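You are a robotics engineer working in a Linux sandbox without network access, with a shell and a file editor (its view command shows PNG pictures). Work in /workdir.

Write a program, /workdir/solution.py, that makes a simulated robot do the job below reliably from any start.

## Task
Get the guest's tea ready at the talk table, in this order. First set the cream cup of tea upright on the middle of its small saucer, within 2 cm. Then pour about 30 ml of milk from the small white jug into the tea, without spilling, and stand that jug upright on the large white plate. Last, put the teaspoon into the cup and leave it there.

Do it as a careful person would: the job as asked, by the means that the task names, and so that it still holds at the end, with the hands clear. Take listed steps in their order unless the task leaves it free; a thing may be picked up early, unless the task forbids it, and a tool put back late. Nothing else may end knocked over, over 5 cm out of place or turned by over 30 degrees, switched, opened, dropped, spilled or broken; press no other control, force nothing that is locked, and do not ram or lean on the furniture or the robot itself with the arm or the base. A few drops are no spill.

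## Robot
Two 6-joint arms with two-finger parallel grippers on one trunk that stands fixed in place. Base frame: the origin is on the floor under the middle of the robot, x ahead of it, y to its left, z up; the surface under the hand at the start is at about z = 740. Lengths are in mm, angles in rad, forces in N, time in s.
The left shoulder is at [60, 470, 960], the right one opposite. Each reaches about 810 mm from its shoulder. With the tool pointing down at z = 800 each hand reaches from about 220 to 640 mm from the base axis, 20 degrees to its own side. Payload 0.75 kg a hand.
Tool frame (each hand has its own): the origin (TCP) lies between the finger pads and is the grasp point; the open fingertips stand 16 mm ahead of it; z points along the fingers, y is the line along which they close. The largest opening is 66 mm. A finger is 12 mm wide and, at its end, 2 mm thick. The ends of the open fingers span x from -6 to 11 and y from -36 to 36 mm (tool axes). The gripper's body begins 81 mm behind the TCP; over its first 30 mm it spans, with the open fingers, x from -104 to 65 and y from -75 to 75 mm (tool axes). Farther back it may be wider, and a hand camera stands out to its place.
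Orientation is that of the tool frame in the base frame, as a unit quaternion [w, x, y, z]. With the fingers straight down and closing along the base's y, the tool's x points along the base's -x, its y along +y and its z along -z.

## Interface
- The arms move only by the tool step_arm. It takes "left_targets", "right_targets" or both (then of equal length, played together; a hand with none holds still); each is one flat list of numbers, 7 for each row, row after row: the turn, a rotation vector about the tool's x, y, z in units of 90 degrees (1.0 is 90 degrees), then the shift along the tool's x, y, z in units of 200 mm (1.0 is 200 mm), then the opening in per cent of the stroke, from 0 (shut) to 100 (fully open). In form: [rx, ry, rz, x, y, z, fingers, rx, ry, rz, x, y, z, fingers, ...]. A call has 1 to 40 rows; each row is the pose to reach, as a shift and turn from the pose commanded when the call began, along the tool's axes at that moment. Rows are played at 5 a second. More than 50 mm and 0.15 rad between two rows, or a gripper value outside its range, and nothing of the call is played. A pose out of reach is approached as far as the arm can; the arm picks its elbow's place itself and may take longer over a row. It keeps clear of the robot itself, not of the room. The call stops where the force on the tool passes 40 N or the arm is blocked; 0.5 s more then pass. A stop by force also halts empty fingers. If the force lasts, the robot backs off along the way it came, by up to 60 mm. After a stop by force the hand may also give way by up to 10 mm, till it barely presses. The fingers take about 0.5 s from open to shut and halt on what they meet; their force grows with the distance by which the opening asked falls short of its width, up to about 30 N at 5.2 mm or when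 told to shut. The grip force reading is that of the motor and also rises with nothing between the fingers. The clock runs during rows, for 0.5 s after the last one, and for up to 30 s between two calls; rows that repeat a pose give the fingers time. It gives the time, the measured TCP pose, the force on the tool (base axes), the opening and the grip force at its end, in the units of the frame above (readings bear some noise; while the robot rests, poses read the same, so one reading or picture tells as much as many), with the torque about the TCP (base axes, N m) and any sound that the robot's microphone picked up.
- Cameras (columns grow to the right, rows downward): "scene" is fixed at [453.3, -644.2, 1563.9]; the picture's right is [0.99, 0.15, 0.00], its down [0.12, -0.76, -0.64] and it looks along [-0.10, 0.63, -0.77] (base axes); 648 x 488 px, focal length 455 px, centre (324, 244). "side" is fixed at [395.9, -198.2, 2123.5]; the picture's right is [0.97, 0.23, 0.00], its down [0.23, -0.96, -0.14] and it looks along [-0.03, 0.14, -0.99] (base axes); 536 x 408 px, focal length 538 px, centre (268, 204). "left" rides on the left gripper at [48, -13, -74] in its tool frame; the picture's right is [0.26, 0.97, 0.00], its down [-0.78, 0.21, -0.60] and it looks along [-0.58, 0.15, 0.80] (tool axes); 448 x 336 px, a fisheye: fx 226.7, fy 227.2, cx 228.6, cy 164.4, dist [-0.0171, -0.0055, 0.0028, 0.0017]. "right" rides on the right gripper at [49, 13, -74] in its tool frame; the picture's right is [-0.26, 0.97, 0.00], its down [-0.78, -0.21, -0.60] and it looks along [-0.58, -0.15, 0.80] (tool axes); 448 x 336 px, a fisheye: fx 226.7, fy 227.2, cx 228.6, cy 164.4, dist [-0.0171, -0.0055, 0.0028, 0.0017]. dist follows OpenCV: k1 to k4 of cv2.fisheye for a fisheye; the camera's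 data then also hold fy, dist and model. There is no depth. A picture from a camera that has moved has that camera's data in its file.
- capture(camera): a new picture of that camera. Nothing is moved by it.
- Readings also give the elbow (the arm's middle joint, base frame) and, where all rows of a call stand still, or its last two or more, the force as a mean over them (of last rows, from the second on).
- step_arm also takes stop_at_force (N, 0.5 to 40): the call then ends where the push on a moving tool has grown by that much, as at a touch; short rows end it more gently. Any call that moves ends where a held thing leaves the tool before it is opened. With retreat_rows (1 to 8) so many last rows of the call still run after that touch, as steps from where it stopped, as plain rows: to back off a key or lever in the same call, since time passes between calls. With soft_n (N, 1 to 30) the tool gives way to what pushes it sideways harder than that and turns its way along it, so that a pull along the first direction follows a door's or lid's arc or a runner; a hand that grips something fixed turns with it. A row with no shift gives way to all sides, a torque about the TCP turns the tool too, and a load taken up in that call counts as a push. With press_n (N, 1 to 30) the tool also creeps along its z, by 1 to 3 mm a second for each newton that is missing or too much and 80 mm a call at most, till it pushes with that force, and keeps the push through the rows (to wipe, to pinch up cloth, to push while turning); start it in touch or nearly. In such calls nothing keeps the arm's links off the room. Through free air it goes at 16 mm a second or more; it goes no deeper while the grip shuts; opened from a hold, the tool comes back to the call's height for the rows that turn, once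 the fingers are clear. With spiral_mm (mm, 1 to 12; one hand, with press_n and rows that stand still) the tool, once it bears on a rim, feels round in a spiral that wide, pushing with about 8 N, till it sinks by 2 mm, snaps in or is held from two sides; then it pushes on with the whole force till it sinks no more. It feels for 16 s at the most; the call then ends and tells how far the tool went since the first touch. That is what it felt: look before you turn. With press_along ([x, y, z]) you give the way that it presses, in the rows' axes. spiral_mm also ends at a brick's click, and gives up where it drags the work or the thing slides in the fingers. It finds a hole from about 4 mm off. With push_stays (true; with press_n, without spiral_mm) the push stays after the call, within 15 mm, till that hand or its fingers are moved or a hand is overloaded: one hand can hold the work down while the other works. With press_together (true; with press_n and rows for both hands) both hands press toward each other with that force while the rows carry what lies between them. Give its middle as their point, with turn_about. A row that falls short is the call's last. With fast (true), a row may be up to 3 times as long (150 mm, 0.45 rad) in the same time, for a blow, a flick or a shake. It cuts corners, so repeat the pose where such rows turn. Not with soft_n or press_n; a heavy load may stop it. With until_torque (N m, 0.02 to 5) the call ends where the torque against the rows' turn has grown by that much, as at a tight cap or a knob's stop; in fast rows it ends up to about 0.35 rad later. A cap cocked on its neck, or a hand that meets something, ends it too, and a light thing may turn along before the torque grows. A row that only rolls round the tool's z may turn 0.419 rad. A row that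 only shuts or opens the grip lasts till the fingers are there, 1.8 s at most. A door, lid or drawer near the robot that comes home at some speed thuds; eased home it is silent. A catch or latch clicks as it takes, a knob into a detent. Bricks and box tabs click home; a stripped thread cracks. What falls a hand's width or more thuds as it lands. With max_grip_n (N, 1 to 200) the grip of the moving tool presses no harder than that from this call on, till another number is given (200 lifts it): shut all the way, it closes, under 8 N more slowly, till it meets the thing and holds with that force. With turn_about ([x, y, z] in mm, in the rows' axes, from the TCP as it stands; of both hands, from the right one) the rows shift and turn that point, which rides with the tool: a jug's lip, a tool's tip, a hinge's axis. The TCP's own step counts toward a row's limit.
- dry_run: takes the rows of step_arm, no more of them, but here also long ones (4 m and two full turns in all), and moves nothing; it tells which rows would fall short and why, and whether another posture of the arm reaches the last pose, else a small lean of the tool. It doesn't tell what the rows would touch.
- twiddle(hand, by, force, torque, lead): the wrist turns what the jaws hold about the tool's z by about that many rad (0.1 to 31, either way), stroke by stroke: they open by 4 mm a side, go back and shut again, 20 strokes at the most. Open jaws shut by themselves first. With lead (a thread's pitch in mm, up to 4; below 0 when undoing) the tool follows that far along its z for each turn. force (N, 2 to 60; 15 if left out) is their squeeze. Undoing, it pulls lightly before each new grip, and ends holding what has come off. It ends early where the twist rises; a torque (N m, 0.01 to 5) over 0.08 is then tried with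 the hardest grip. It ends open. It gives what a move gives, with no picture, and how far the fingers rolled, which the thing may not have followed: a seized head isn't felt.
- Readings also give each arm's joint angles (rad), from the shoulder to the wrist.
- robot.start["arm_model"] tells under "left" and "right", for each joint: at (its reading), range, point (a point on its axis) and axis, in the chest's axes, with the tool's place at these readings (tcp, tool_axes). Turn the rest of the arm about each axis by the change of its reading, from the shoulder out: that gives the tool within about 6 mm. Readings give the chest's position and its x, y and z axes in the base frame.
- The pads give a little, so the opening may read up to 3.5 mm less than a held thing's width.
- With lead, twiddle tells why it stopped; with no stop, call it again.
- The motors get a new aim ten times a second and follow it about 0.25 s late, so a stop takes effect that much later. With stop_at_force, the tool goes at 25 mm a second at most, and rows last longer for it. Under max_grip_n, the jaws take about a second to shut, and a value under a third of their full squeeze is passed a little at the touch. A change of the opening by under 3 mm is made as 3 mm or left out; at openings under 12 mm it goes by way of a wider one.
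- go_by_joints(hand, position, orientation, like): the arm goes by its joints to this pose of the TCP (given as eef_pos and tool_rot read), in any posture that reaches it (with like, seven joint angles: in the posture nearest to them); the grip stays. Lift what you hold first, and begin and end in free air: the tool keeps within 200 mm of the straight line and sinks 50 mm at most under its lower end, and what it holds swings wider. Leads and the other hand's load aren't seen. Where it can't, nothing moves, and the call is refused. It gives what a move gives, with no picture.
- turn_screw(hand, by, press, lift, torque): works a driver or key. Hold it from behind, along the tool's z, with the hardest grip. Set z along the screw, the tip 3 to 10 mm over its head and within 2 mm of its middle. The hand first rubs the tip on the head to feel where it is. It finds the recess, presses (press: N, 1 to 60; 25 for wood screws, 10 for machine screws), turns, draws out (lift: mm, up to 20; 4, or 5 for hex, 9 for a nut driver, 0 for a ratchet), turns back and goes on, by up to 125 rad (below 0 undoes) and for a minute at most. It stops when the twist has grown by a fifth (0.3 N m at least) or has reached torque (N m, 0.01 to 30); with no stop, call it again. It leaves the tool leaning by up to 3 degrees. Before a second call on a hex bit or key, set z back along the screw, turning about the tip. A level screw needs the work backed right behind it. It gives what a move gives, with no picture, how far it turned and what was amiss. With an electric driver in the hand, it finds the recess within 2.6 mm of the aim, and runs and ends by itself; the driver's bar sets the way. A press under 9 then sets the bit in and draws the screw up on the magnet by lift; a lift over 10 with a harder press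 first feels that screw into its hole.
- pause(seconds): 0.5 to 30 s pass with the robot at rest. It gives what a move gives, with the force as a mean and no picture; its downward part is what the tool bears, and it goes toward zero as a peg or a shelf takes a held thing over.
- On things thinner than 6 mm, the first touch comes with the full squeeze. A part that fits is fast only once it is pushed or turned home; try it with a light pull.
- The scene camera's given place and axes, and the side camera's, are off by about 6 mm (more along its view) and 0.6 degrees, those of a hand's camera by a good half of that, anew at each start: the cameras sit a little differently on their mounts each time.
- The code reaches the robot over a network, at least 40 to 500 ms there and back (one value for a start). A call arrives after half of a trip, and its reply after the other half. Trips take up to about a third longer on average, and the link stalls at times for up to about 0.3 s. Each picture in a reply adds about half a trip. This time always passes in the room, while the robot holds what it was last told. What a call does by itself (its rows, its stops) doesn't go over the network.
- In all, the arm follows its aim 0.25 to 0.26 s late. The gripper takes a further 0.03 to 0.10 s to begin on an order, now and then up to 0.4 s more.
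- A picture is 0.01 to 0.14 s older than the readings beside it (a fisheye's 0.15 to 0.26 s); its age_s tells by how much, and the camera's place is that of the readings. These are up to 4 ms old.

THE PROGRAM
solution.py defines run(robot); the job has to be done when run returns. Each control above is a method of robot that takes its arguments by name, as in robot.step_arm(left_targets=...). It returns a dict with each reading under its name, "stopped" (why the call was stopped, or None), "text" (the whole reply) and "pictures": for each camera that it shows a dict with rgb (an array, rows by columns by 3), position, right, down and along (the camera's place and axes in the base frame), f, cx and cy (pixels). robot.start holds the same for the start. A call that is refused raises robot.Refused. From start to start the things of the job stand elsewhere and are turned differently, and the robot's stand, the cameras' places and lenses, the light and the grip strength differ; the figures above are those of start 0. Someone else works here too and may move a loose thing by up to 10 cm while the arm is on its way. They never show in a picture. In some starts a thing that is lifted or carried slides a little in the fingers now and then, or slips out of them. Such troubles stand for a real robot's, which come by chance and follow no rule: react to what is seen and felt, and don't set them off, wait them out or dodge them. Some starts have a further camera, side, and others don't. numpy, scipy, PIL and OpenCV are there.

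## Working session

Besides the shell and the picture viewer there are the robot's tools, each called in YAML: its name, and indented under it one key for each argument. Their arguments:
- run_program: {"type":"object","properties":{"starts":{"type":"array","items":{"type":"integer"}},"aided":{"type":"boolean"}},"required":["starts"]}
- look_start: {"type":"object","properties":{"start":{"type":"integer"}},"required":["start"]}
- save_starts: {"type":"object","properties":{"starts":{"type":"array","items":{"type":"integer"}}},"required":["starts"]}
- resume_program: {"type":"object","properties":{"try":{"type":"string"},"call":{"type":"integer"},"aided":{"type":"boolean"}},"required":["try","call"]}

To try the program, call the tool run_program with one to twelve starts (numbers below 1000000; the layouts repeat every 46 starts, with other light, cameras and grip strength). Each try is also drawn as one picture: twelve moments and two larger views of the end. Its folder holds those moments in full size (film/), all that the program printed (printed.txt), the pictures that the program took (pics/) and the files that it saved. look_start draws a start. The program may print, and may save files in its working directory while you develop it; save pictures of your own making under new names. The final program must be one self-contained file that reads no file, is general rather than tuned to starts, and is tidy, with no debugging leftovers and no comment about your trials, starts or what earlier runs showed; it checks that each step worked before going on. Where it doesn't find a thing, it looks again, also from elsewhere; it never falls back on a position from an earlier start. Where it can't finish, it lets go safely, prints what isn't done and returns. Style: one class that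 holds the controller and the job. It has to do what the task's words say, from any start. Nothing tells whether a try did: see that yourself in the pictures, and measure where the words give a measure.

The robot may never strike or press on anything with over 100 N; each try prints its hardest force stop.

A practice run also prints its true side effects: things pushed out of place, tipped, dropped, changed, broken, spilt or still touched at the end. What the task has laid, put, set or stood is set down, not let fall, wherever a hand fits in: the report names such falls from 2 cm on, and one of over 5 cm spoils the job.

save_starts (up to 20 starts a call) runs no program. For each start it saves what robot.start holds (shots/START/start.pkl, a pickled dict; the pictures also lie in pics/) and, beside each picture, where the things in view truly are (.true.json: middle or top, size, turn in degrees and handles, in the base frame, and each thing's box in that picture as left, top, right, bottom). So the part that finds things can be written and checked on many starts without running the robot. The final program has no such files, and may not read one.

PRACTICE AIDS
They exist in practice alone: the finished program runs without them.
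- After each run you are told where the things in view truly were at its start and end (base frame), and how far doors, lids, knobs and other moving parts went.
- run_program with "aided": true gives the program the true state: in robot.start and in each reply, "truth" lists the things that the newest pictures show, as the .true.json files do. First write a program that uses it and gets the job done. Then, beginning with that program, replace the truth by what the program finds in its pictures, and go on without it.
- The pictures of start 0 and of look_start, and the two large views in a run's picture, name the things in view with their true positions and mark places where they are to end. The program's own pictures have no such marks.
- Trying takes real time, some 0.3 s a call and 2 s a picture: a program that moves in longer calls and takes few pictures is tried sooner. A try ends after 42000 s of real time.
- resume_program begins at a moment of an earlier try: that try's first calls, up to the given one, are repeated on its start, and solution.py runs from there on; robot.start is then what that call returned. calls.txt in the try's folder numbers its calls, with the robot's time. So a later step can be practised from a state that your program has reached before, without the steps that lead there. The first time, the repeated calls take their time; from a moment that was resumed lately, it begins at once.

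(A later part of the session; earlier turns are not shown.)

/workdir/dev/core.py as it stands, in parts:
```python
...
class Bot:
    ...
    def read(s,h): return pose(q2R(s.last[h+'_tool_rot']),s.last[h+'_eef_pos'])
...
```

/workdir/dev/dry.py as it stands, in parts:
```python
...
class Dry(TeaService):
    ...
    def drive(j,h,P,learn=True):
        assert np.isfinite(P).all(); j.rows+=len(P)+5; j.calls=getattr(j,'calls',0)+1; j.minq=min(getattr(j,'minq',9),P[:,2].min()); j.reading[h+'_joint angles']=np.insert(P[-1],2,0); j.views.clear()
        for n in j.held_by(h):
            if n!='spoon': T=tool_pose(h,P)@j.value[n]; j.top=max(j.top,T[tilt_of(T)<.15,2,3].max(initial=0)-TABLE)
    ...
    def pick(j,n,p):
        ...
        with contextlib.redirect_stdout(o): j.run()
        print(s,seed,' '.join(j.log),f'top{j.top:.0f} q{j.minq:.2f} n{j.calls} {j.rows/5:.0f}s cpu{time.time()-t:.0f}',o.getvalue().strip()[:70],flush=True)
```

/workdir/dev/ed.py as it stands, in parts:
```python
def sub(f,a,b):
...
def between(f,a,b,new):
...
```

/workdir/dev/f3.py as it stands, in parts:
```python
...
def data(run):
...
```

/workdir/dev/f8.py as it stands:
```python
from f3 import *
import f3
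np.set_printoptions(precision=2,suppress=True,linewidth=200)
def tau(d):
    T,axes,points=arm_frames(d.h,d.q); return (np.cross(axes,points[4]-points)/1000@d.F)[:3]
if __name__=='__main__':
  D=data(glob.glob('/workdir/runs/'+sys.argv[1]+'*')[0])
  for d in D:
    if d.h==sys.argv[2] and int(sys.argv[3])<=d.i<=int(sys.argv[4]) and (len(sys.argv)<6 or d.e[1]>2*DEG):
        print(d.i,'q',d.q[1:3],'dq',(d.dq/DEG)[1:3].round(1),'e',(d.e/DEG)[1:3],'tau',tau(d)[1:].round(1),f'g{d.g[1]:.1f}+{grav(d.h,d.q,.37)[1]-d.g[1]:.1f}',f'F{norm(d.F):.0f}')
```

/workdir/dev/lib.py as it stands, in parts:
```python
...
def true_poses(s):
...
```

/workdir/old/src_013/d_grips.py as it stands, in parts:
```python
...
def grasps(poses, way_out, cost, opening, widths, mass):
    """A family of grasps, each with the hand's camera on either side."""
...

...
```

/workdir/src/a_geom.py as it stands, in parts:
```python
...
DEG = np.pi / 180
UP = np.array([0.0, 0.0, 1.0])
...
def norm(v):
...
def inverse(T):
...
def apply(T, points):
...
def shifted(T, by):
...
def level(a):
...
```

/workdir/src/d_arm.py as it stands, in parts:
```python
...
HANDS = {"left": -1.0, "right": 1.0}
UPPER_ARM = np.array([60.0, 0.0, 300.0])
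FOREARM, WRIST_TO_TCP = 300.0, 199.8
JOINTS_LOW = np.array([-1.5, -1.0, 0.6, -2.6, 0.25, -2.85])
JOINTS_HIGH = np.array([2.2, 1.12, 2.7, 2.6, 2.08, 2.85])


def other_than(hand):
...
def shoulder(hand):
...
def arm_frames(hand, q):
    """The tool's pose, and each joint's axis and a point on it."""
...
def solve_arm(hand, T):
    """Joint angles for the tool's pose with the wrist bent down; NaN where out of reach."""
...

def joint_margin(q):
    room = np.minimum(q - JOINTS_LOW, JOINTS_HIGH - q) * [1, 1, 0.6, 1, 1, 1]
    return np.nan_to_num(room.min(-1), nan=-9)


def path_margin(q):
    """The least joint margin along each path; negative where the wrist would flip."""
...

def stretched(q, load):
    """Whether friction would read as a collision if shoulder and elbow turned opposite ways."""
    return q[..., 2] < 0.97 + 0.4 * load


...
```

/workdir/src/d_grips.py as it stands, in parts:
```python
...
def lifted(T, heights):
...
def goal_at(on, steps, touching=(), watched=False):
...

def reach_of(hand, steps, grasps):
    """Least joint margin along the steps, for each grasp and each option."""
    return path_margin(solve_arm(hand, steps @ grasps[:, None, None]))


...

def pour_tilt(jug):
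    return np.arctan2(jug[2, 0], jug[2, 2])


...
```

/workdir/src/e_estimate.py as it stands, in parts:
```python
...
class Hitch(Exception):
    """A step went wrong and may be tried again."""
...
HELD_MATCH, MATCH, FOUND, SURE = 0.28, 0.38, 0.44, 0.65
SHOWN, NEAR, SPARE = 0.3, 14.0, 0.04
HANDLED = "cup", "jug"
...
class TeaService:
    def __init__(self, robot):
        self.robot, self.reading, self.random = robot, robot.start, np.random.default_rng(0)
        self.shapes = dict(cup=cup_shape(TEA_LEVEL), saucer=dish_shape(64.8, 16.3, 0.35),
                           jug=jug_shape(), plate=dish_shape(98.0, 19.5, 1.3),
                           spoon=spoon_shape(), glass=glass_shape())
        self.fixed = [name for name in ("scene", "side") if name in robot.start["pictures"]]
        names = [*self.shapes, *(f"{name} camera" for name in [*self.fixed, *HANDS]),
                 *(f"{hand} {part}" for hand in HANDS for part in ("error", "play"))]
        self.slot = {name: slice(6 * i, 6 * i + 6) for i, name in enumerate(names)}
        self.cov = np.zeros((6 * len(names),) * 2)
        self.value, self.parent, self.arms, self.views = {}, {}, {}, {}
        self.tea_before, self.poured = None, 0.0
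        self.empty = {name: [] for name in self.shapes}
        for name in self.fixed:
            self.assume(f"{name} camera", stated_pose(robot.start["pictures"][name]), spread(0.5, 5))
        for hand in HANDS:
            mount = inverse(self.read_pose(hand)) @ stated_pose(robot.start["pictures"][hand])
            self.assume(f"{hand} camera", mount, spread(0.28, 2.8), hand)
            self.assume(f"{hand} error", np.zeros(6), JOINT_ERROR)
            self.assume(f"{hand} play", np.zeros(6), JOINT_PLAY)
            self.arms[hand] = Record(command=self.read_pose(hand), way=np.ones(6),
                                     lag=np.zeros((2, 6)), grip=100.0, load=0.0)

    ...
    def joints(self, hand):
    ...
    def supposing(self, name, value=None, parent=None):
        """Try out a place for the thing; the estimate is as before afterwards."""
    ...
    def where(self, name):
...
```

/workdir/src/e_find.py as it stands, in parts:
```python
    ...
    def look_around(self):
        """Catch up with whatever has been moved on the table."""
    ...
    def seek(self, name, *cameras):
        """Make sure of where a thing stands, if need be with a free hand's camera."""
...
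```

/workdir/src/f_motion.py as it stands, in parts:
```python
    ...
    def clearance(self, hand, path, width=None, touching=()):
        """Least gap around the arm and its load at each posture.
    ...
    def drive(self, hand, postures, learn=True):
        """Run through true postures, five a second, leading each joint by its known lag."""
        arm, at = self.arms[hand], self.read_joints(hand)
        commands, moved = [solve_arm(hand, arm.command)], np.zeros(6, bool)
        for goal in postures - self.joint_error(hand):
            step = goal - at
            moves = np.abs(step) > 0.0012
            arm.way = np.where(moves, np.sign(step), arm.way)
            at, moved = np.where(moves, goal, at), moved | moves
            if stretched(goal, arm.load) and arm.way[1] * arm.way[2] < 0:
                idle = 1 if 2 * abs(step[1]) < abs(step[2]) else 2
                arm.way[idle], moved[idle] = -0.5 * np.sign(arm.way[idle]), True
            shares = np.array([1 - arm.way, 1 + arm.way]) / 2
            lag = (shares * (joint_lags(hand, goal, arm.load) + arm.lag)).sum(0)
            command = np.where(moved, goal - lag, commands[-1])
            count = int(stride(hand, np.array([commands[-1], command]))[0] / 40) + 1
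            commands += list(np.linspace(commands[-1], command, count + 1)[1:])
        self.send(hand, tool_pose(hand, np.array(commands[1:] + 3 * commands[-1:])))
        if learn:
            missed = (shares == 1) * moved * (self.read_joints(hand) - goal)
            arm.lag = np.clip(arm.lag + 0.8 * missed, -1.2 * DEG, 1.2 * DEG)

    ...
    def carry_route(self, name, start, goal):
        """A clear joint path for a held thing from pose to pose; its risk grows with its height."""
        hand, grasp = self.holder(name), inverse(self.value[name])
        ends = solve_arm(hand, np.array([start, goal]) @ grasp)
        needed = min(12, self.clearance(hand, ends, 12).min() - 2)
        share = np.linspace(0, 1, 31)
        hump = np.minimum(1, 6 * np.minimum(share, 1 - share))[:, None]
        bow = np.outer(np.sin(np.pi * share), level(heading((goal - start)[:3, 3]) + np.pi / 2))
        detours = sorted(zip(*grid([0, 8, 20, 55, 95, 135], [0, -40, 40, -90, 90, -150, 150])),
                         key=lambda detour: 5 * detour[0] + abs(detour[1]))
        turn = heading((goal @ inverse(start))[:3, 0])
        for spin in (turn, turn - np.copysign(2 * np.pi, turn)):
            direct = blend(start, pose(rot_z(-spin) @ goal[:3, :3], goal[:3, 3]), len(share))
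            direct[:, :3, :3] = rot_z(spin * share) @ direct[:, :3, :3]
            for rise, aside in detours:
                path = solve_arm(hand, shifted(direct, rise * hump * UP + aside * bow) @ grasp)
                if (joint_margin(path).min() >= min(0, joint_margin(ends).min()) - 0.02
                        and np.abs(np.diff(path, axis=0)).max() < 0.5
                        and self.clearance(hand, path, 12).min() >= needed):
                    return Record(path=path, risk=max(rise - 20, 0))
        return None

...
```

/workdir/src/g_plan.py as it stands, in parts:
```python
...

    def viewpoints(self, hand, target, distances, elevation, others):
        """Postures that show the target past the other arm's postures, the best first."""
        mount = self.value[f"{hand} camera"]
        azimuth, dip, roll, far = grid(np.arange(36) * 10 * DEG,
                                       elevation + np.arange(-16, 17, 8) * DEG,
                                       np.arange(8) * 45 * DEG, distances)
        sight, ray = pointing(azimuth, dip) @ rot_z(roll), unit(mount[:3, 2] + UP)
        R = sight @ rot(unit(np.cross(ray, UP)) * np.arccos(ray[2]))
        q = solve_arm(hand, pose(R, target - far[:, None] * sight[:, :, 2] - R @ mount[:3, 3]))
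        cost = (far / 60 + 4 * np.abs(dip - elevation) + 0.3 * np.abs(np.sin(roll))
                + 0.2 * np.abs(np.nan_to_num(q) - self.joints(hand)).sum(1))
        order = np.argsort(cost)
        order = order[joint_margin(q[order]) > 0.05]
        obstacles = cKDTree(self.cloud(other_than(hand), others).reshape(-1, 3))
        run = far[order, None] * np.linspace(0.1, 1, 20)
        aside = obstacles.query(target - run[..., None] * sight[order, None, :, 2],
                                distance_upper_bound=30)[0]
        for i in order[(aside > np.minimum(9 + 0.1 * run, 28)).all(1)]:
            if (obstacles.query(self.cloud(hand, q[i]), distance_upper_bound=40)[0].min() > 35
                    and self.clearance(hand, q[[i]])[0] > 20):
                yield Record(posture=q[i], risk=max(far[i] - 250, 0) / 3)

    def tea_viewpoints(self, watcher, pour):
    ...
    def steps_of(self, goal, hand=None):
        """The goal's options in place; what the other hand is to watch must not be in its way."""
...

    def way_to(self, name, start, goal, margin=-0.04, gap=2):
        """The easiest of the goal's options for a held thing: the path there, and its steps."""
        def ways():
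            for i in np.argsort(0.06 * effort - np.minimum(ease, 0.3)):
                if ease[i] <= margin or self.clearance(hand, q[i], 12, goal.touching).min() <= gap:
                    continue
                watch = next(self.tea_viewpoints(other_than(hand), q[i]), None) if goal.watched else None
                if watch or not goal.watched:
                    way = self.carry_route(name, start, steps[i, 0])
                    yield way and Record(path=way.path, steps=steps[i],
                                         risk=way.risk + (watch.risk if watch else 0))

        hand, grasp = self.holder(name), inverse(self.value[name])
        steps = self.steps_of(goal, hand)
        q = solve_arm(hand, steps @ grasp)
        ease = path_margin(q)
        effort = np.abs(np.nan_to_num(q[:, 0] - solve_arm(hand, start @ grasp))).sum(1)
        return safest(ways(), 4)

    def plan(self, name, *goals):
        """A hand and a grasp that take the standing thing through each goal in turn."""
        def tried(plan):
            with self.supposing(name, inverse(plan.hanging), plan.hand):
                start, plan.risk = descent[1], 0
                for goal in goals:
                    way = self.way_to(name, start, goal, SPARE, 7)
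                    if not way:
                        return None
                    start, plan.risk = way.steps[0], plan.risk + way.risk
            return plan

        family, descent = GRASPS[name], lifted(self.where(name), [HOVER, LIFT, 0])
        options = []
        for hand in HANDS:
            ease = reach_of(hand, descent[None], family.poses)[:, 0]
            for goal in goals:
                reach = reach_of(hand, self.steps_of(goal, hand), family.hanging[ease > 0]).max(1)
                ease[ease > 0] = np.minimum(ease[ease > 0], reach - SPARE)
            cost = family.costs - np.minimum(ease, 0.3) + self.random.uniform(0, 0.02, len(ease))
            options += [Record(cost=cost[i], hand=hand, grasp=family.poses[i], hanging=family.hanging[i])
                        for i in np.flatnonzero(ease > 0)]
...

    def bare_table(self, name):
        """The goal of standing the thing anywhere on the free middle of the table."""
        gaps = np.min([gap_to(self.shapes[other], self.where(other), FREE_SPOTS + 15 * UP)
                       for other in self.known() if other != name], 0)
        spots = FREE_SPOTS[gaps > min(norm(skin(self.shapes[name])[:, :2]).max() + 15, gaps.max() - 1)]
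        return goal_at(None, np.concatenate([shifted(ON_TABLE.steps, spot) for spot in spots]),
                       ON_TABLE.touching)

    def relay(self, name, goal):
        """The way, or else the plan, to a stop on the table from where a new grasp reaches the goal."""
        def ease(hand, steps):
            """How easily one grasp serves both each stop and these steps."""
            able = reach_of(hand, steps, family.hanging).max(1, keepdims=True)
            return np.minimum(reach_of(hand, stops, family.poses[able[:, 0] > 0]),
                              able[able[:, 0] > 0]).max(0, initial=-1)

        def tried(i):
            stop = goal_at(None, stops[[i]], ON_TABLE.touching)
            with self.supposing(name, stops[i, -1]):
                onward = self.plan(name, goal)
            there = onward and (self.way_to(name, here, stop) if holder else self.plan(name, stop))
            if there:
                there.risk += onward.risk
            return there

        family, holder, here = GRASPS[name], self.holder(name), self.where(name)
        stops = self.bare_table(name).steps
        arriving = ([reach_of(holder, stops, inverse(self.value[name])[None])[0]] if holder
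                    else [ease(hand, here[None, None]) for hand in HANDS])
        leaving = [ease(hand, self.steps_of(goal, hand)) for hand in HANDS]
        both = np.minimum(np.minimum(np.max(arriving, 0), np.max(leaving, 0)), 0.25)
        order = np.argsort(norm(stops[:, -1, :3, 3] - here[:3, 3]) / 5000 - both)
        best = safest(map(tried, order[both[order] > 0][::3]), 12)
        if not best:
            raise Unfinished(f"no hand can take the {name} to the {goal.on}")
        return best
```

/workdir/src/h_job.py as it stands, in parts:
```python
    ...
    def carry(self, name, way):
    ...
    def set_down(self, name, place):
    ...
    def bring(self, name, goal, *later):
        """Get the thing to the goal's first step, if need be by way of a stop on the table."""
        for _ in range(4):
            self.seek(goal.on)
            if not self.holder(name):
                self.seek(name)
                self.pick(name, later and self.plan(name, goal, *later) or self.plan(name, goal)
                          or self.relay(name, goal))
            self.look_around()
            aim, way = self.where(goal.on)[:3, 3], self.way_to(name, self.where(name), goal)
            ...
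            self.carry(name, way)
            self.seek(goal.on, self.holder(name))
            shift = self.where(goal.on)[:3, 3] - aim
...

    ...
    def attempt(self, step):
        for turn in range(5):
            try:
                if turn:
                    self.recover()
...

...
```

```bash
cd /workdir/dev; export OMP_NUM_THREADS=1; cat > f9.py <<'E'
from f8 import *
import os
for run in sorted(glob.glob('/workdir/runs/0*')):
    if not os.path.exists(run+'/log.pkl'): continue
    try: D=data(run)
    except Exception as e: continue
    o=[]
    for h in HANDS:
      for ld in (0,.37):
        S=[d for d in D if d.h==h and d.dq[1]<-.015 and d.load==ld and d.g[1]>6 and tau(d)[1]>1.5]
        if S: o.append(f'{h[0]}{"L"*(ld>0)} n{len(S)} g{np.mean([d.g[1] for d in S]):.1f} tau{np.median([tau(d)[1] for d in S]):.1f} ratio{np.median([(tau(d)[1]-d.gl[1])/(d.g[1]+d.gl[1]) for d in S]):.2f}')
    if o: print(run[14:],' | '.join(o))
E
python3 f9.py; cat > f10.py <<'E'
from lib import *
def moment(h,q,load):
    T,axes,points=arm_frames(h,q); s=shoulder(h); out=level(HANDS[h]*q[...,0]); r=lambda c:((c-s)*out).sum(-1)
    return 9.81e-3*(.9*(r((points[...,1,:]+points[...,2,:])/2)+r((points[...,2,:]+points[...,3,:])/2)+r(apply(T,[-12,0,-120])))+load*r(T[...,:3,3]))
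def best(name,steps,hands=HANDS,fam=None):
    res=[]
    for h in hands:
        q=solve_arm(h,steps@(fam or GRASPS[name]).hanging[:,None,None]); ok=path_margin(q)>.04
        m=np.where(ok,np.nan_to_num(moment(h,np.nan_to_num(q),.37)).max(-1),99); i=np.unravel_index(m.argmin(),m.shape); res.append((m[i],h[0],q[i][:,2].min()))
    return min(res)
if __name__=='__main__':
  for s in range(36):
    P=true_poses(s); p=P['saucer'][:3,3]; R=lambda n:[int(norm((P[n][:3,3]-shoulder(h))[:2])) for h in HANDS]
    f=lambda r:f'{r[0]:.1f}{r[1]}/{r[2]:.2f}'
    print(s,p[:2].round(),'R',R('saucer'),'seat',f(best('cup',shifted(SEATS['cup'].steps,p))),'pour',f(best('jug',shifted(POURING.steps,p+5*UP))),'| cup',min(R('cup')),f(best('cup',lifted(P['cup'],[0,30])[None])),'jug',min(R('jug')),f(best('jug',lifted(P['jug'],[0,30])[None])))
E
python3 f10.py
```

```text
007_start0 l n1 g6.9 tau3.1 ratio0.45
008_start0 r n2 g9.0 tau5.5 ratio0.61
009_start32 r n3 g7.7 tau3.8 ratio0.50
012_start14 r n14 g7.2 tau3.4 ratio0.48 | rL n6 g7.8 tau5.7 ratio0.39
013_start3 l n1 g6.0 tau3.0 ratio0.51 | lL n1 g8.5 tau6.5 ratio0.47 | r n1 g6.6 tau3.8 ratio0.58 | rL n1 g8.9 tau6.6 ratio0.43
014_start12 l n8 g8.6 tau3.8 ratio0.43 | lL n4 g8.6 tau6.0 ratio0.39 | r n3 g7.8 tau4.1 ratio0.55 | rL n1 g9.6 tau7.4 ratio0.46
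014_start4 l n3 g8.1 tau3.8 ratio0.47 | lL n1 g9.7 tau6.9 ratio0.42 | r n2 g8.0 tau4.3 ratio0.53 | rL n2 g9.1 tau6.4 ratio0.40
017_start4 l n6 g9.5 tau4.1 ratio0.43 | lL n2 g9.7 tau6.5 ratio0.39 | rL n6 g9.6 tau6.7 ratio0.41
017_start7 l n2 g7.6 tau3.6 ratio0.47 | lL n2 g9.1 tau6.5 ratio0.40 | r n7 g9.7 tau4.4 ratio0.46 | rL n14 g9.7 tau6.7 ratio0.39
0 [475. -15.] R [638, 615] seat 10.7r/1.61 pour 11.1r/1.44 | cup 523 8.8l/2.03 jug 557 9.6r/1.78
1 [512.  31.] R [630, 674] seat 11.0l/1.54 pour 11.4l/1.46 | cup 520 8.7l/2.03 jug 621 11.0r/1.45
2 [442.  17.] R [592, 618] seat 10.2l/1.72 pour 10.6l/1.57 | cup 560 9.6l/1.87 jug 604 10.7r/1.53
3 [503. -10.] R [653, 638] seat 11.2r/1.50 pour 11.6r/1.42 | cup 433 6.9l/2.38 jug 526 9.2r/1.81
4 [550. -30.] R [700, 658] seat 11.6r/1.38 pour 11.9r/1.26 | cup 602 10.4l/1.67 jug 597 10.5r/1.61
5 [549. -27.] R [697, 659] seat 11.6r/1.37 pour 11.9r/1.26 | cup 451 7.3l/2.32 jug 626 11.2r/1.42
6 [ 517. -113.] R [740, 579] seat 9.9r/1.79 pour 10.4r/1.64 | cup 432 6.9l/2.39 jug 556 9.6r/1.77
7 [611. -60.] R [764, 686] seat 12.2r/1.20 pour 12.6r/1.13 | cup 537 9.1l/1.98 jug 603 10.6r/1.58
8 [517. -46.] R [689, 623] seat 10.9r/1.57 pour 11.3r/1.39 | cup 633 11.1l/1.53 jug 601 10.6r/1.56
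9 [517.  20.] R [641, 670] seat 11.2l/1.48 pour 11.7l/1.39 | cup 497 8.2l/2.14 jug 565 9.8r/1.75
10 [573.  25.] R [679, 712] seat 12.0l/1.26 pour 12.4l/1.17 | cup 384 5.9l/2.56 jug 486 8.3r/1.99
11 [436.   5.] R [597, 605] seat 10.3l/1.70 pour 10.8l/1.55 | cup 462 7.5l/2.27 jug 683 12.3r/1.09
12 [554.  89.] R [623, 746] seat 10.9l/1.57 pour 11.3l/1.40 | cup 335 5.0l/2.57 jug 607 10.7r/1.56
13 [552.  21.] R [666, 695] seat 11.8l/1.33 pour 12.0l/1.28 | cup 557 9.5l/1.87 jug 591 10.6r/1.51
14 [ 468. -115.] R [713, 540] seat 9.1r/1.96 pour 9.7r/1.80 | cup 441 7.1l/2.36 jug 569 10.2r/1.59
15 [583.  26.] R [686, 720] seat 12.2l/1.21 pour 12.6l/1.13 | cup 529 8.9l/2.00 jug 652 11.7r/1.31
16 [451. -73.] R [669, 557] seat 9.5r/1.88 pour 10.0r/1.73 | cup 504 8.4l/2.11 jug 633 11.2r/1.42
17 [514. -56.] R [694, 614] seat 10.7r/1.62 pour 11.1r/1.44 | cup 544 9.3l/1.92 jug 566 9.8r/1.74
18 [426. -61.] R [644, 548] seat 9.3r/1.93 pour 9.9r/1.78 | cup 511 8.5l/2.08 jug 576 10.0r/1.71
19 [477. 145.] R [528, 743] seat 8.9l/2.01 pour 9.4l/1.87 | cup 354 5.3l/2.61 jug 500 8.5r/1.99
20 [504.  19.] R [632, 660] seat 11.1l/1.53 pour 11.5l/1.44 | cup 441 7.1l/2.35 jug 565 9.8r/1.74
21 [479. -62.] R [677, 584] seat 10.1r/1.76 pour 10.5r/1.59 | cup 538 9.1l/1.97 jug 614 10.9r/1.48
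22 [582.  43.] R [674, 731] seat 11.9l/1.29 pour 12.2l/1.22 | cup 400 6.2l/2.50 jug 566 9.8r/1.76
23 [440. -22.] R [621, 587] seat 10.1r/1.75 pour 10.5r/1.60 | cup 475 7.8l/2.22 jug 561 9.7r/1.78
24 [534. 154.] R [569, 783] seat 9.7l/1.84 pour 10.2l/1.68 | cup 366 5.5l/2.62 jug 597 10.5r/1.61
25 [405. -29.] R [606, 559] seat 9.5r/1.88 pour 10.0r/1.73 | cup 370 5.6l/2.61 jug 521 8.8r/1.95
26 [553.  19.] R [668, 694] seat 11.8l/1.32 pour 12.0l/1.26 | cup 415 6.5l/2.45 jug 558 9.6r/1.78
27 [508.  56.] R [610, 690] seat 10.6l/1.64 pour 11.0l/1.47 | cup 415 6.5l/2.45 jug 520 8.8r/1.95
28 [498. -32.] R [666, 619] seat 10.8r/1.59 pour 11.3r/1.51 | cup 413 6.5l/2.46 jug 487 8.3r/1.98
29 [429. -84.] R [665, 534] seat 9.0r/1.99 pour 9.6r/1.84 | cup 395 6.1l/2.52 jug 516 8.8r/1.95
30 [452. -59.] R [658, 567] seat 9.7r/1.84 pour 10.2r/1.68 | cup 471 7.7l/2.24 jug 504 8.4r/2.02
31 [500.  19.] R [630, 657] seat 11.0l/1.54 pour 11.4l/1.46 | cup 499 8.3l/2.12 jug 636 11.3r/1.40
32 [470. -29.] R [645, 602] seat 10.4r/1.68 pour 10.9r/1.51 | cup 365 5.5l/2.61 jug 493 8.2r/2.06
33 [436. -37.] R [631, 573] seat 9.8r/1.82 pour 10.3r/1.66 | cup 470 7.7l/2.24 jug 576 10.0r/1.70
34 [538.  24.] R [653, 687] seat 11.5l/1.41 pour 11.8l/1.31 | cup 473 7.7l/2.24 jug 535 9.1r/1.89
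35 [511.  10.] R [644, 658] seat 11.3l/1.47 pour 11.7l/1.38 | cup 452 7.3l/2.31 jug 504 8.8r/1.89
```

```bash
cd /workdir; export OMP_NUM_THREADS=1; cat dev/ed.py; cp -r src old/src_017; python3 - <<'E'
import sys; sys.path.insert(0,'dev')
from ed import *
between('d_arm','def joint_margin(q):','def stretched(','''def shoulder_moment(q, load):
    """What the arm's own weight and a load in kg put on the shoulder, in N m."""
    lean, dip = q[..., 1], q[..., 1] + q[..., 2] - np.pi / 2
    elbow = UPPER_ARM[0] * np.cos(lean) + UPPER_ARM[2] * np.sin(lean)
    wrist = elbow + FOREARM * np.cos(dip)
    ahead = np.cos(dip) * np.cos(q[..., 4]) - np.sin(dip) * np.sin(q[..., 4]) * np.cos(q[..., 3])
    return 9.81e-3 * (0.9 * (elbow + 1.5 * wrist + 80 * ahead) + load * (wrist + WRIST_TO_TCP * ahead))


def joint_margin(q, load=0.0):
    """Room to the nearest joint limit or to the most that the shoulder can lift, in rad."""
    room = np.minimum(q - JOINTS_LOW, JOINTS_HIGH - q) * [1, 1, 0.6, 1, 1, 1]
    strength = 0.25 * (MOMENT_HIGH - shoulder_moment(q, load))
    return np.nan_to_num(np.minimum(room.min(-1), strength), nan=-9)


def path_margin(q, load=0.0):
    """The least joint margin along each path; negative where the wrist would flip."""
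    jump = np.nan_to_num(np.abs(np.diff(q, axis=-2))).max((-1, -2), initial=0)
    return np.where(jump < 0.7, joint_margin(q, load).min(-1), -9)


def joint_lags(q, load):
    """How far weight and friction leave each joint off its command, turning back and forward."""
    moment = shoulder_moment(q, load)
    return DEG * np.array([[0.18, 0.2 + 0.26 * moment, 0.7, 0.15, 0.3, 0.15],
                           [-0.17, 0.04 * moment, -0.2, -0.23, -0.15, -0.3]])


''')
sub('d_arm','JOINTS_LOW = np.array([-1.5, -1.0, 0.6,','JOINTS_LOW = np.array([-1.5, -1.0, 0.78,')
sub('d_arm','2.6, 2.08, 2.85])\n','2.6, 2.08, 2.85])\nMOMENT_EASY, MOMENT_HIGH = 11.9, 12.85\n')
sub('f_motion','joint_lags(hand, goal, arm.load)','joint_lags(goal, arm.load)')
between('d_grips','def reach_of(','def pour_tilt(','''def reach_of(hand, steps, grasps, load):
    """Least joint margin along the steps, for each grasp and each option."""
    return path_margin(solve_arm(hand, steps @ grasps[:, None, None]), load)


def strain_risk(q, load):
    return 120 * max(shoulder_moment(q, load).max() - MOMENT_EASY, 0) ** 2


def safest(options, count):
    """The least risky of so many options; the longer the search, the more risk ends it."""
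    best = None
    for tried, option in enumerate(islice(options, count)):
        if option and (not best or option.risk < best.risk):
            best = option
        if best and best.risk <= 6 * tried + 2:
            break
    return best


''')
sub('f_motion','''        hand, grasp = self.holder(name), inverse(self.value[name])
        ends = solve''','''        hand, grasp, load = self.holder(name), inverse(self.value[name]), GRASPS[name].mass
        ends = solve''')
sub('f_motion','''                if (joint_margin(path).min() >= min(0, joint_margin(ends).min()) - 0.02
''','''                if (joint_margin(path, load).min() >= min(0.04, joint_margin(ends, load).min()) - 0.02
''')
between('g_plan','    def way_to(','    def bare_table(','''    def way_to(self, name, start, goal, margin=-0.04, gap=2):
        """The easiest of the goal's options for a held thing: the path there, and its steps."""
        def way(i):
            watch = Record(risk=0)
            if goal.watched:
                watch = next(self.tea_viewpoints(other_than(hand), q[i]), None)
            route = watch and self.carry_route(name, start, steps[i, 0])
            return route and Record(path=route.path, steps=steps[i], goal=goal, risk=route.risk
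                                    + watch.risk + strain_risk(np.vstack([route.path, q[i]]), load))

        hand, grasp, load = self.holder(name), inverse(self.value[name]), GRASPS[name].mass
        steps = self.steps_of(goal, hand)
        q = solve_arm(hand, steps @ grasp)
        ease = path_margin(q, load)
        effort = np.abs(np.nan_to_num(q[:, 0] - solve_arm(hand, start @ grasp))).sum(1)
        return safest((way(i) for i in self.ranked(0.04 * effort - np.minimum(ease, 0.3))
                       if ease[i] > margin
                       and self.clearance(hand, q[i], 12, goal.touching).min() > gap), 6)

    def plan(self, name, *goals):
        """A hand and a grasp that take the standing thing through each goal in turn."""
        def tried(plan):
            with self.supposing(name, inverse(plan.hanging), plan.hand):
                start, plan.risk = descent[1], 0
                for goal in goals:
                    way = self.way_to(name, start, goal, SPARE, 7)
                    if not way:
                        return None
                    start, plan.risk = way.steps[0], plan.risk + way.risk
            return plan

        family, descent = GRASPS[name], lifted(self.where(name), [HOVER, LIFT, 0])
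        plans, costs = [], []
        for hand in HANDS:
            ease = reach_of(hand, descent[None], family.poses, family.mass)[:, 0]
            for goal in goals:
                reach = reach_of(hand, self.steps_of(goal, hand), family.hanging[ease > 0], family.mass)
                ease[ease > 0] = np.minimum(ease[ease > 0], reach.max(1) - SPARE)
            for i in np.flatnonzero(ease > 0):
                plans.append(Record(hand=hand, grasp=family.poses[i], hanging=family.hanging[i]))
                costs.append(family.costs[i] - min(ease[i], 0.3))
        return safest((tried(plan) for plan in map(plans.__getitem__, self.ranked(costs))
                       if self.clearance(plan.hand, solve_arm(plan.hand, descent @ plan.grasp),
                                         family.opening, [name]).min() > 8), 30)

''')
sub('g_plan','''    def viewpoints(self''','''    def ranked(self, costs):
        """Indices by rising cost; after each setback, other options get a chance."""
        return np.argsort(costs + self.random.uniform(0, 0.01 + 0.08 * self.setbacks, len(costs)))

    def viewpoints(self''')
sub('g_plan','''                + 0.2 * np.abs(np.nan_to_num(q) - self.joints(hand)).sum(1))''','''                + 0.2 * np.abs(np.nan_to_num(q) - self.joints(hand)).sum(1) + stretched(q, 0.1))''')
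between('g_plan','    def relay(','@@@END@@@','') if 0 else None
s=open('src/g_plan.py').read(); i=s.index('    def relay(')
open('src/g_plan.py','w').write(s[:i]+'''    def relay(self, name, goal):
        """The way, or else the plan, to a stop on the table from where a new grasp reaches the goal."""
        def ease(hand, steps):
            """How easily one grasp serves both each stop and these steps."""
            able = reach_of(hand, steps, family.hanging, family.mass).max(1, keepdims=True)
            return np.minimum(reach_of(hand, stops, family.poses[able[:, 0] > 0], family.mass),
                              able[able[:, 0] > 0]).max(0, initial=-1)

        def tried(i):
            stop = goal_at(None, stops[[i]], ON_TABLE.touching)
            with self.supposing(name, stops[i, -1]):
                onward = self.plan(name, goal)
            there = onward and (self.way_to(name, here, stop) if holder else self.plan(name, stop))
            if there:
                there.risk += onward.risk
            return there

        family, holder, here = GRASPS[name], self.holder(name), self.where(name)
        stops = self.bare_table(name).steps
        arriving = ([reach_of(holder, stops, inverse(self.value[name])[None], family.mass)[0]]
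                    if holder else [ease(hand, here[None, None]) for hand in HANDS])
        leaving = [ease(hand, self.steps_of(goal, hand)) for hand in HANDS]
        both = np.minimum(np.minimum(np.max(arriving, 0), np.max(leaving, 0)), 0.25)
        order = self.ranked(norm(stops[:, -1, :3, 3] - here[:3, 3]) / 5000 - both)
        return safest(map(tried, order[both[order] > 0][::3]), 12)

    def or_relay(self, name, goal, direct):
        """The direct way or plan, unless one by way of a stop is clearly safer."""
        if not direct or direct.risk > RELAY_RISK:
            relay = self.relay(name, goal)
            if relay and (not direct or relay.risk + RELAY_RISK < direct.risk):
                return relay
        if not direct:
            raise Hitch(f"no hand can take the {name} to the {goal.on}")
        return direct
''')
between('h_job','                self.pick(name, later and','            self.seek(goal.on, self.holder','''                plans = [self.plan(name, goal, *later), later and self.plan(name, goal)]
                self.pick(name, self.or_relay(name, goal, safest(plans, 2)))
            self.look_around()
            aim = self.where(goal.on)[:3, 3]
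            way = self.or_relay(name, goal, self.way_to(name, self.where(name), goal))
            self.carry(name, way)
            if way.goal is not goal:
                self.set_down(name, way.steps[-1])
                continue
''')
sub('h_job','''        for turn in range(5):
            try:
                if turn:''','''        for self.setbacks in range(5):
            try:
                if self.setbacks:''')
sub('e_estimate','self.tea_before, self.poured = None, 0.0','self.tea_before, self.poured, self.setbacks = None, 0.0, 0')
sub('e_estimate','SHOWN, NEAR, SPARE = 0.3, 14.0, 0.04','SHOWN, NEAR, SPARE, RELAY_RISK = 0.3, 14.0, 0.04, 30')
E
python3 - <<'E'
s=open('/workdir/dev/dry.py').read()
s=s.replace("j.reading[h+'_joint angles']=np.insert","j.mom=max(getattr(j,'mom',0),shoulder_moment(P,j.arms[h].load).max()); j.reading[h+'_joint angles']=np.insert").replace("q{j.minq:.2f}","q{j.minq:.2f} M{j.mom:.1f}")
open('/workdir/dev/dry.py','w').write(s)
E
cd dev; (python3 dry.py "range(0,36,2)" > /tmp/d0.txt 2>&1 & python3 dry.py "range(1,36,2)" > /tmp/d1.txt 2>&1; wait); cat /tmp/d0.txt /tmp/d1.txt | sort -n | cut -c1-190
```

```text
def sub(f,a,b):
    f='/workdir/src/'+f; s=open(f).read(); assert s.count(a)==1,(f,a,s.count(a)); open(f,'w').write(s.replace(a,b))
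def between(f,a,b,new):
    f='/workdir/src/'+f; s=open(f).read(); assert s.count(a)==1,(f,a,s.count(a)); i=s.index(a); j=s.index(b,i+1) if b else len(s); open(f,'w').write(s[:i]+new+s[j:])
                                                                                                                                                              ^^^^^^^^^^^^^^^
                                                                                                                                                              ^^^^^^^^^^^^^^^
                                        ~~~~~^^
                                        ~~~~~^^
                    ~~~~~~^^^
                    ~~~~~~^^^
                ~~~~^^
                ~~~~^^
           ~~~~~~~~~~~~~~~^^^
           ~~~~~~~~~~~~~~~^^^
    assert np.isfinite(P).all(); j.rows+=len(P)+5; j.calls=getattr(j,'calls',0)+1; j.minq=min(getattr(j,'minq',9),P[:,2].min()); j.mom=max(getattr(j,'mom',0),shoulder_moment(P,j.arms[h].load
    assert np.isfinite(P).all(); j.rows+=len(P)+5; j.calls=getattr(j,'calls',0)+1; j.minq=min(getattr(j,'minq',9),P[:,2].min()); j.mom=max(getattr(j,'mom',0),shoulder_moment(P,j.arms[h].load
    for h in HANDS: j.park(h)
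    for h in HANDS: j.park(h)
    return super().attempt(f)
    return super().attempt(f)
    try: return step()
    try: return step()
    with contextlib.redirect_stdout(o): j.run()
    with contextlib.redirect_stdout(o): j.run()
  File "/workdir/dev/dry.py", line 14, in survey
  File "/workdir/dev/dry.py", line 14, in survey
  File "/workdir/dev/dry.py", line 16, in drive
  File "/workdir/dev/dry.py", line 16, in drive
  File "/workdir/dev/dry.py", line 32, in f
  File "/workdir/dev/dry.py", line 32, in f
  File "/workdir/dev/dry.py", line 34, in attempt
  File "/workdir/dev/dry.py", line 34, in attempt
  File "/workdir/dev/dry.py", line 40, in <module>
  File "/workdir/dev/dry.py", line 40, in <module>
  File "src", line 1232, in follow
  File "src", line 1232, in follow
  File "src", line 1261, in travel
  File "src", line 1261, in travel
  File "src", line 1299, in park
  File "src", line 1299, in park
  File "src", line 1653, in attempt
  File "src", line 1653, in attempt
  File "src", line 1671, in run
  File "src", line 1671, in run
NameError: name 'shoulder_moment' is not defined
NameError: name 'shoulder_moment' is not defined
Traceback (most recent call last):
Traceback (most recent call last):Traceback (most recent call last):
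  File "<stdin>", line 3, in <module>
  File "/workdir/dev/ed.py", line 4, in between
    f='/workdir/src/'+f; s=open(f).read(); assert s.count(a)==1,(f,a,s.count(a)); i=s.index(a); j=s.index(b,i+1) if b else len(s); open(f,'w').write(s[:i]+new+s[j:])
                           ~~~~^^^
FileNotFoundError: [Errno 2] No such file or directory: '/workdir/src/d_arm'
```

```bash
cd /workdir; sed -i "s#f='/workdir/src/'+f;#f='/workdir/src/'+f.removesuffix('.py')+'.py';#" dev/ed.py; ls -t /tmp/bash_jobs.$UID/ | head -3; ls /tmp/bash_jobs.$UID/$(ls -t /tmp/bash_jobs.$UID/ | sed -n 2p)
```

```text
2d5d2ec09f2c
2d5d2ec09f2c
```

```bash
cd /workdir; export OMP_NUM_THREADS=1; cat > /tmp/e.py <<'E'
import sys; sys.path.insert(0,'dev')
from ed import *
between('d_arm','def joint_margin(q):','def stretched(','''def shoulder_moment(q, load):
    """What the arm's own weight and a load in kg put on the shoulder, in N m."""
    lean, dip = q[..., 1], q[..., 1] + q[..., 2] - np.pi / 2
    elbow = UPPER_ARM[0] * np.cos(lean) + UPPER_ARM[2] * np.sin(lean)
    wrist = elbow + FOREARM * np.cos(dip)
    ahead = np.cos(dip) * np.cos(q[..., 4]) - np.sin(dip) * np.sin(q[..., 4]) * np.cos(q[..., 3])
    return 9.81e-3 * (0.9 * (elbow + 1.5 * wrist + 80 * ahead) + load * (wrist + WRIST_TO_TCP * ahead))


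def joint_margin(q, load=0.0):
    """Room to the nearest joint limit or to the most that the shoulder can lift, in rad."""
    room = np.minimum(q - JOINTS_LOW, JOINTS_HIGH - q) * [1, 1, 0.6, 1, 1, 1]
    strength = 0.25 * (MOMENT_HIGH - shoulder_moment(q, load))
    return np.nan_to_num(np.minimum(room.min(-1), strength), nan=-9)


def path_margin(q, load=0.0):
    """The least joint margin along each path; negative where the wrist would flip."""
    jump = np.nan_to_num(np.abs(np.diff(q, axis=-2))).max((-1, -2), initial=0)
    return np.where(jump < 0.7, joint_margin(q, load).min(-1), -9)


def joint_lags(q, load):
    """How far weight and friction leave each joint off its command, turning back and forward."""
    moment = shoulder_moment(q, load)
    return DEG * np.array([[0.18, 0.2 + 0.26 * moment, 0.7, 0.15, 0.3, 0.15],
                           [-0.17, 0.04 * moment, -0.2, -0.23, -0.15, -0.3]])


''')
sub('d_arm','JOINTS_LOW = np.array([-1.5, -1.0, 0.6,','JOINTS_LOW = np.array([-1.5, -1.0, 0.78,')
sub('d_arm','2.6, 2.08, 2.85])\n','2.6, 2.08, 2.85])\nMOMENT_EASY, MOMENT_HIGH = 11.9, 12.85\n')
sub('f_motion','joint_lags(hand, goal, arm.load)','joint_lags(goal, arm.load)')
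between('d_grips','def reach_of(','def pour_tilt(','''def reach_of(hand, steps, grasps, load):
    """Least joint margin along the steps, for each grasp and each option."""
    return path_margin(solve_arm(hand, steps @ grasps[:, None, None]), load)


def strain_risk(q, load):
    return 120 * max(shoulder_moment(q, load).max() - MOMENT_EASY, 0) ** 2


def safest(options, count):
    """The least risky of so many options; the longer the search, the more risk ends it."""
    best = None
    for tried, option in enumerate(islice(options, count)):
        if option and (not best or option.risk < best.risk):
            best = option
        if best and best.risk <= 6 * tried + 2:
            break
    return best


''')
sub('f_motion','''        hand, grasp = self.holder(name), inverse(self.value[name])
        ends = solve''','''        hand, grasp, load = self.holder(name), inverse(self.value[name]), GRASPS[name].mass
        ends = solve''')
sub('f_motion','''                if (joint_margin(path).min() >= min(0, joint_margin(ends).min()) - 0.02
''','''                if (joint_margin(path, load).min() >= min(0.04, joint_margin(ends, load).min()) - 0.02
''')
between('g_plan','    def way_to(','    def bare_table(','''    def way_to(self, name, start, goal, margin=-0.04, gap=2):
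        """The easiest of the goal's options for a held thing: the path there, and its steps."""
        def way(i):
            watch = Record(risk=0)
            if goal.watched:
                watch = next(self.tea_viewpoints(other_than(hand), q[i]), None)
            route = watch and self.carry_route(name, start, steps[i, 0])
            return route and Record(path=route.path, steps=steps[i], goal=goal, risk=route.risk
                                    + watch.risk + strain_risk(np.vstack([route.path, q[i]]), load))

        hand, grasp, load = self.holder(name), inverse(self.value[name]), GRASPS[name].mass
        steps = self.steps_of(goal, hand)
        q = solve_arm(hand, steps @ grasp)
        ease = path_margin(q, load)
        effort = np.abs(np.nan_to_num(q[:, 0] - solve_arm(hand, start @ grasp))).sum(1)
        return safest((way(i) for i in self.ranked(0.04 * effort - np.minimum(ease, 0.3))
                       if ease[i] > margin
                       and self.clearance(hand, q[i], 12, goal.touching).min() > gap), 6)

    def plan(self, name, *goals):
        """A hand and a grasp that take the standing thing through each goal in turn."""
        def tried(plan):
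            with self.supposing(name, inverse(plan.hanging), plan.hand):
                start, plan.risk = descent[1], 0
                for goal in goals:
                    way = self.way_to(name, start, goal, SPARE, 7)
                    if not way:
                        return None
                    start, plan.risk = way.steps[0], plan.risk + way.risk
            return plan

        family, descent = GRASPS[name], lifted(self.where(name), [HOVER, LIFT, 0])
        plans, costs = [], []
        for hand in HANDS:
            ease = reach_of(hand, descent[None], family.poses, family.mass)[:, 0]
            for goal in goals:
                reach = reach_of(hand, self.steps_of(goal, hand), family.hanging[ease > 0], family.mass)
                ease[ease > 0] = np.minimum(ease[ease > 0], reach.max(1) - SPARE)
            for i in np.flatnonzero(ease > 0):
                plans.append(Record(hand=hand, grasp=family.poses[i], hanging=family.hanging[i]))
                costs.append(family.costs[i] - min(ease[i], 0.3))
        return safest((tried(plan) for plan in map(plans.__getitem__, self.ranked(costs))
                       if self.clearance(plan.hand, solve_arm(plan.hand, descent @ plan.grasp),
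                                         family.opening, [name]).min() > 8), 30)

''')
sub('g_plan','''    def viewpoints(self''','''    def ranked(self, costs):
        """Indices by rising cost; after each setback, other options get a chance."""
        return np.argsort(costs + self.random.uniform(0, 0.01 + 0.08 * self.setbacks, len(costs)))

    def viewpoints(self''')
sub('g_plan','''                + 0.2 * np.abs(np.nan_to_num(q) - self.joints(hand)).sum(1))''','''                + 0.2 * np.abs(np.nan_to_num(q) - self.joints(hand)).sum(1) + stretched(q, 0.1))''')
between('g_plan','    def relay(',None,'''    def relay(self, name, goal):
        """The way, or else the plan, to a stop on the table from where a new grasp reaches the goal."""
        def ease(hand, steps):
            """How easily one grasp serves both each stop and these steps."""
            able = reach_of(hand, steps, family.hanging, family.mass).max(1, keepdims=True)
            return np.minimum(reach_of(hand, stops, family.poses[able[:, 0] > 0], family.mass),
                              able[able[:, 0] > 0]).max(0, initial=-1)

        def tried(i):
            stop = goal_at(None, stops[[i]], ON_TABLE.touching)
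            with self.supposing(name, stops[i, -1]):
                onward = self.plan(name, goal)
            there = onward and (self.way_to(name, here, stop) if holder else self.plan(name, stop))
            if there:
                there.risk += onward.risk
            return there

        family, holder, here = GRASPS[name], self.holder(name), self.where(name)
        stops = self.bare_table(name).steps
        arriving = ([reach_of(holder, stops, inverse(self.value[name])[None], family.mass)[0]]
                    if holder else [ease(hand, here[None, None]) for hand in HANDS])
        leaving = [ease(hand, self.steps_of(goal, hand)) for hand in HANDS]
        both = np.minimum(np.minimum(np.max(arriving, 0), np.max(leaving, 0)), 0.25)
        order = self.ranked(norm(stops[:, -1, :3, 3] - here[:3, 3]) / 5000 - both)
        return safest(map(tried, order[both[order] > 0][::3]), 12)

    def or_relay(self, name, goal, direct):
        """The direct way or plan, unless one by way of a stop is clearly safer."""
        if not direct or direct.risk > RELAY_RISK:
            relay = self.relay(name, goal)
            if relay and (not direct or relay.risk + RELAY_RISK < direct.risk):
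                return relay
        if not direct:
            raise Hitch(f"no hand can take the {name} to the {goal.on}")
        return direct
''')
between('h_job','                self.pick(name, later and','            self.seek(goal.on, self.holder','''                plans = [self.plan(name, goal, *later), later and self.plan(name, goal)]
                self.pick(name, self.or_relay(name, goal, safest(plans, 2)))
            self.look_around()
            aim = self.where(goal.on)[:3, 3]
            way = self.or_relay(name, goal, self.way_to(name, self.where(name), goal))
            self.carry(name, way)
            if way.goal is not goal:
                self.set_down(name, way.steps[-1])
                continue
''')
sub('h_job','''        for turn in range(5):
            try:
                if turn:''','''        for self.setbacks in range(5):
            try:
                if self.setbacks:''')
sub('e_estimate','self.tea_before, self.poured = None, 0.0','self.tea_before, self.poured, self.setbacks = None, 0.0, 0')
sub('e_estimate','SHOWN, NEAR, SPARE = 0.3, 14.0, 0.04','SHOWN, NEAR, SPARE, RELAY_RISK = 0.3, 14.0, 0.04, 30')
E
python3 /tmp/e.py; cat > dev/dry2.sh <<'E'
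#!/bin/bash
cd /workdir/dev; export OMP_NUM_THREADS=1
python3 dry.py "range(0,36,2)" "${1:-[0]}" > /tmp/d0.txt 2>&1 & python3 dry.py "range(1,36,2)" "${1:-[0]}" > /tmp/d1.txt 2>&1; wait
grep -A30 Traceback /tmp/d?.txt | tail -4 | cut -c1-150; cat /tmp/d0.txt /tmp/d1.txt | grep -E '^[0-9]' | sort -n | cut -c1-${2:-190}
E
chmod +x dev/dry2.sh; dev/dry2.sh
```

```text
0 0 cup:l60 jug:r80 watch300/35 m0.22 side-80 spoon:r90 top42 q0.91 M12.0 n54 249s cpu3 
1 0 cup:l60 jug:r60 jug:l70 watch205/43 m0.24 side105 jug:r50 spoon:r90 top38 q0.85 M12.0 n85 382s cpu5 
2 0 cup:l70 jug:r60 jug:r70 watch205/43 m0.27 side-95 spoon:l90 top42 q0.70 M12.0 n91 336s cpu5 
3 0 cup:l50 jug:r70 watch170/43 m0.22 side-125 spoon:r80 top42 q0.84 M12.1 n59 253s cpu2 
4 0 cup:l60 cup:r50 jug:r60 jug:r60 watch170/43 m0.14 side-130 spoon:l90 top42 q0.88 M12.1 n90 396s cpu7 
5 0 cup:l80 cup:r50 jug:r60 jug:r60 watch170/43 m0.12 side-130 spoon:r90 top53 q0.71 M12.3 n95 420s cpu12 
6 0 cup:r50 jug:r90 watch250/35 m0.23 side-75 spoon:r90 top42 q0.78 M11.7 n60 271s cpu3 
7 0 cup:l70 cup:r50 HITCH(no hand can take the jug to the cup) HITCH(no hand can take the jug to the cup) HITCH(no hand can take the jug to the cup) HITCH(no hand can take the jug to the cup
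8 0 cup:l50 cup:r50 jug:r60 jug:r70 watch205/43 m0.21 side-110 spoon:r90 top42 q0.83 M12.0 n84 362s cpu5 
9 0 cup:l60 jug:r70 jug:l70 watch205/43 m0.17 side105 jug:r50 spoon:r70 top50 q0.80 M12.1 n104 401s cpu7 
10 0 cup:l50 jug:r70 jug:l50 watch205/43 m0.06 side130 jug:r50 spoon:r90 top36 q0.88 M12.4 n84 380s cpu14 
11 0 cup:l70 jug:r50 jug:r70 watch205/43 m0.28 side-95 spoon:l80 top55 q0.81 M12.6 n77 310s cpu14 
12 0 cup:l60 jug:r50 jug:l70 watch300/27 m0.21 side70 jug:r50 spoon:l90 top42 q0.63 M11.9 n88 385s cpu7 
13 0 cup:l50 jug:r70 jug:l60 watch170/43 m0.11 side130 jug:r70 spoon:l80 top42 q0.83 M12.3 n88 402s cpu14 
14 0 cup:r50 jug:r70 watch205/35 m0.31 side-150 spoon:r90 top35 q0.78 M11.5 n57 233s cpu2 
15 0 cup:l50 jug:r50 jug:l50 watch205/43 m0.07 side130 jug:r70 spoon:l80 top46 q0.84 M12.5 n89 389s cpu15 
16 0 cup:l50 jug:r50 jug:l80 jug:r50 watch170/43 m0.17 side-105 spoon:l80 top54 q0.89 M12.2 n85 391s cpu36 
17 0 cup:l70 cup:r60 jug:r80 watch205/43 m0.23 side-80 spoon:r70 top42 q0.78 M11.7 n70 295s cpu5 
18 0 cup:l60 jug:r60 watch170/35 m0.10 side-155 spoon:r90 top36 q0.92 M11.7 n66 273s cpu2 
19 0 cup:l70 jug:r80 jug:l50 watch170/35 m0.28 side150 jug:r70 spoon:l80 top42 q0.91 M11.6 n89 404s cpu4 
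20 0 cup:l60 jug:r50 jug:l70 watch170/43 m0.24 side125 jug:r50 spoon:l90 top56 q0.91 M12.6 n95 394s cpu11 
21 0 cup:l50 jug:r60 watch170/43 m0.32 side-135 spoon:r80 top38 q0.98 M12.1 n48 223s cpu1 
22 0 cup:l50 jug:r70 jug:l60 watch205/43 m0.05 side120 jug:r50 spoon:l90 top62 q0.90 M12.5 n99 410s cpu20 
23 0 cup:l60 jug:r70 watch170/43 m0.28 side-100 spoon:l90 top41 q0.87 M11.3 n56 241s cpu1 
24 0 cup:l70 jug:r60 jug:l50 watch205/43 m0.09 side140 jug:r60 spoon:l90 top42 q0.74 M12.3 n96 389s cpu26 
25 0 cup:l60 jug:r70 watch170/43 m0.33 side-100 spoon:r80 top42 q1.28 M11.1 n47 225s cpu1 
26 0 cup:l50 jug:r70 jug:l50 watch205/43 m0.06 side120 jug:r50 spoon:l80 top39 q0.84 M12.2 n87 359s cpu11 
27 0 cup:l60 jug:r70 jug:l60 watch170/43 m0.18 side155 jug:r70 spoon:l90 top41 q0.94 M11.6 n81 337s cpu4 
28 0 cup:l50 jug:r80 watch205/43 m0.05 side-80 spoon:r76 top53 q0.78 M12.4 n110 354s cpu12 
29 0 cup:l50 jug:r80 watch170/43 m0.31 side-125 spoon:r90 top42 q1.02 M11.8 n50 235s cpu2 
30 0 cup:r50 jug:r80 watch205/43 m0.32 side-95 spoon:r90 top42 q1.05 M11.6 n52 241s cpu2 
31 0 cup:l60 jug:r50 jug:l70 watch205/43 m0.25 side105 jug:r50 spoon:r80 top42 q0.92 M11.9 n87 386s cpu5 
32 0 cup:l50 jug:r90 watch205/43 m0.27 side-90 spoon:r80 top42 q0.93 M11.6 n58 276s cpu2 
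33 0 cup:l60 jug:r70 watch205/43 m0.31 side-95 spoon:l90 top42 q0.93 M11.5 n51 240s cpu1 
34 0 cup:l50 jug:r70 jug:l60 watch205/43 m0.10 side130 jug:r50 spoon:l80 top42 q0.79 M12.1 n86 372s cpu6 
35 0 cup:l60 jug:r60 jug:r70 watch300/27 m0.17 side-70 spoon:l90 top42 q0.81 M12.6 n86 342s cpu17 
```

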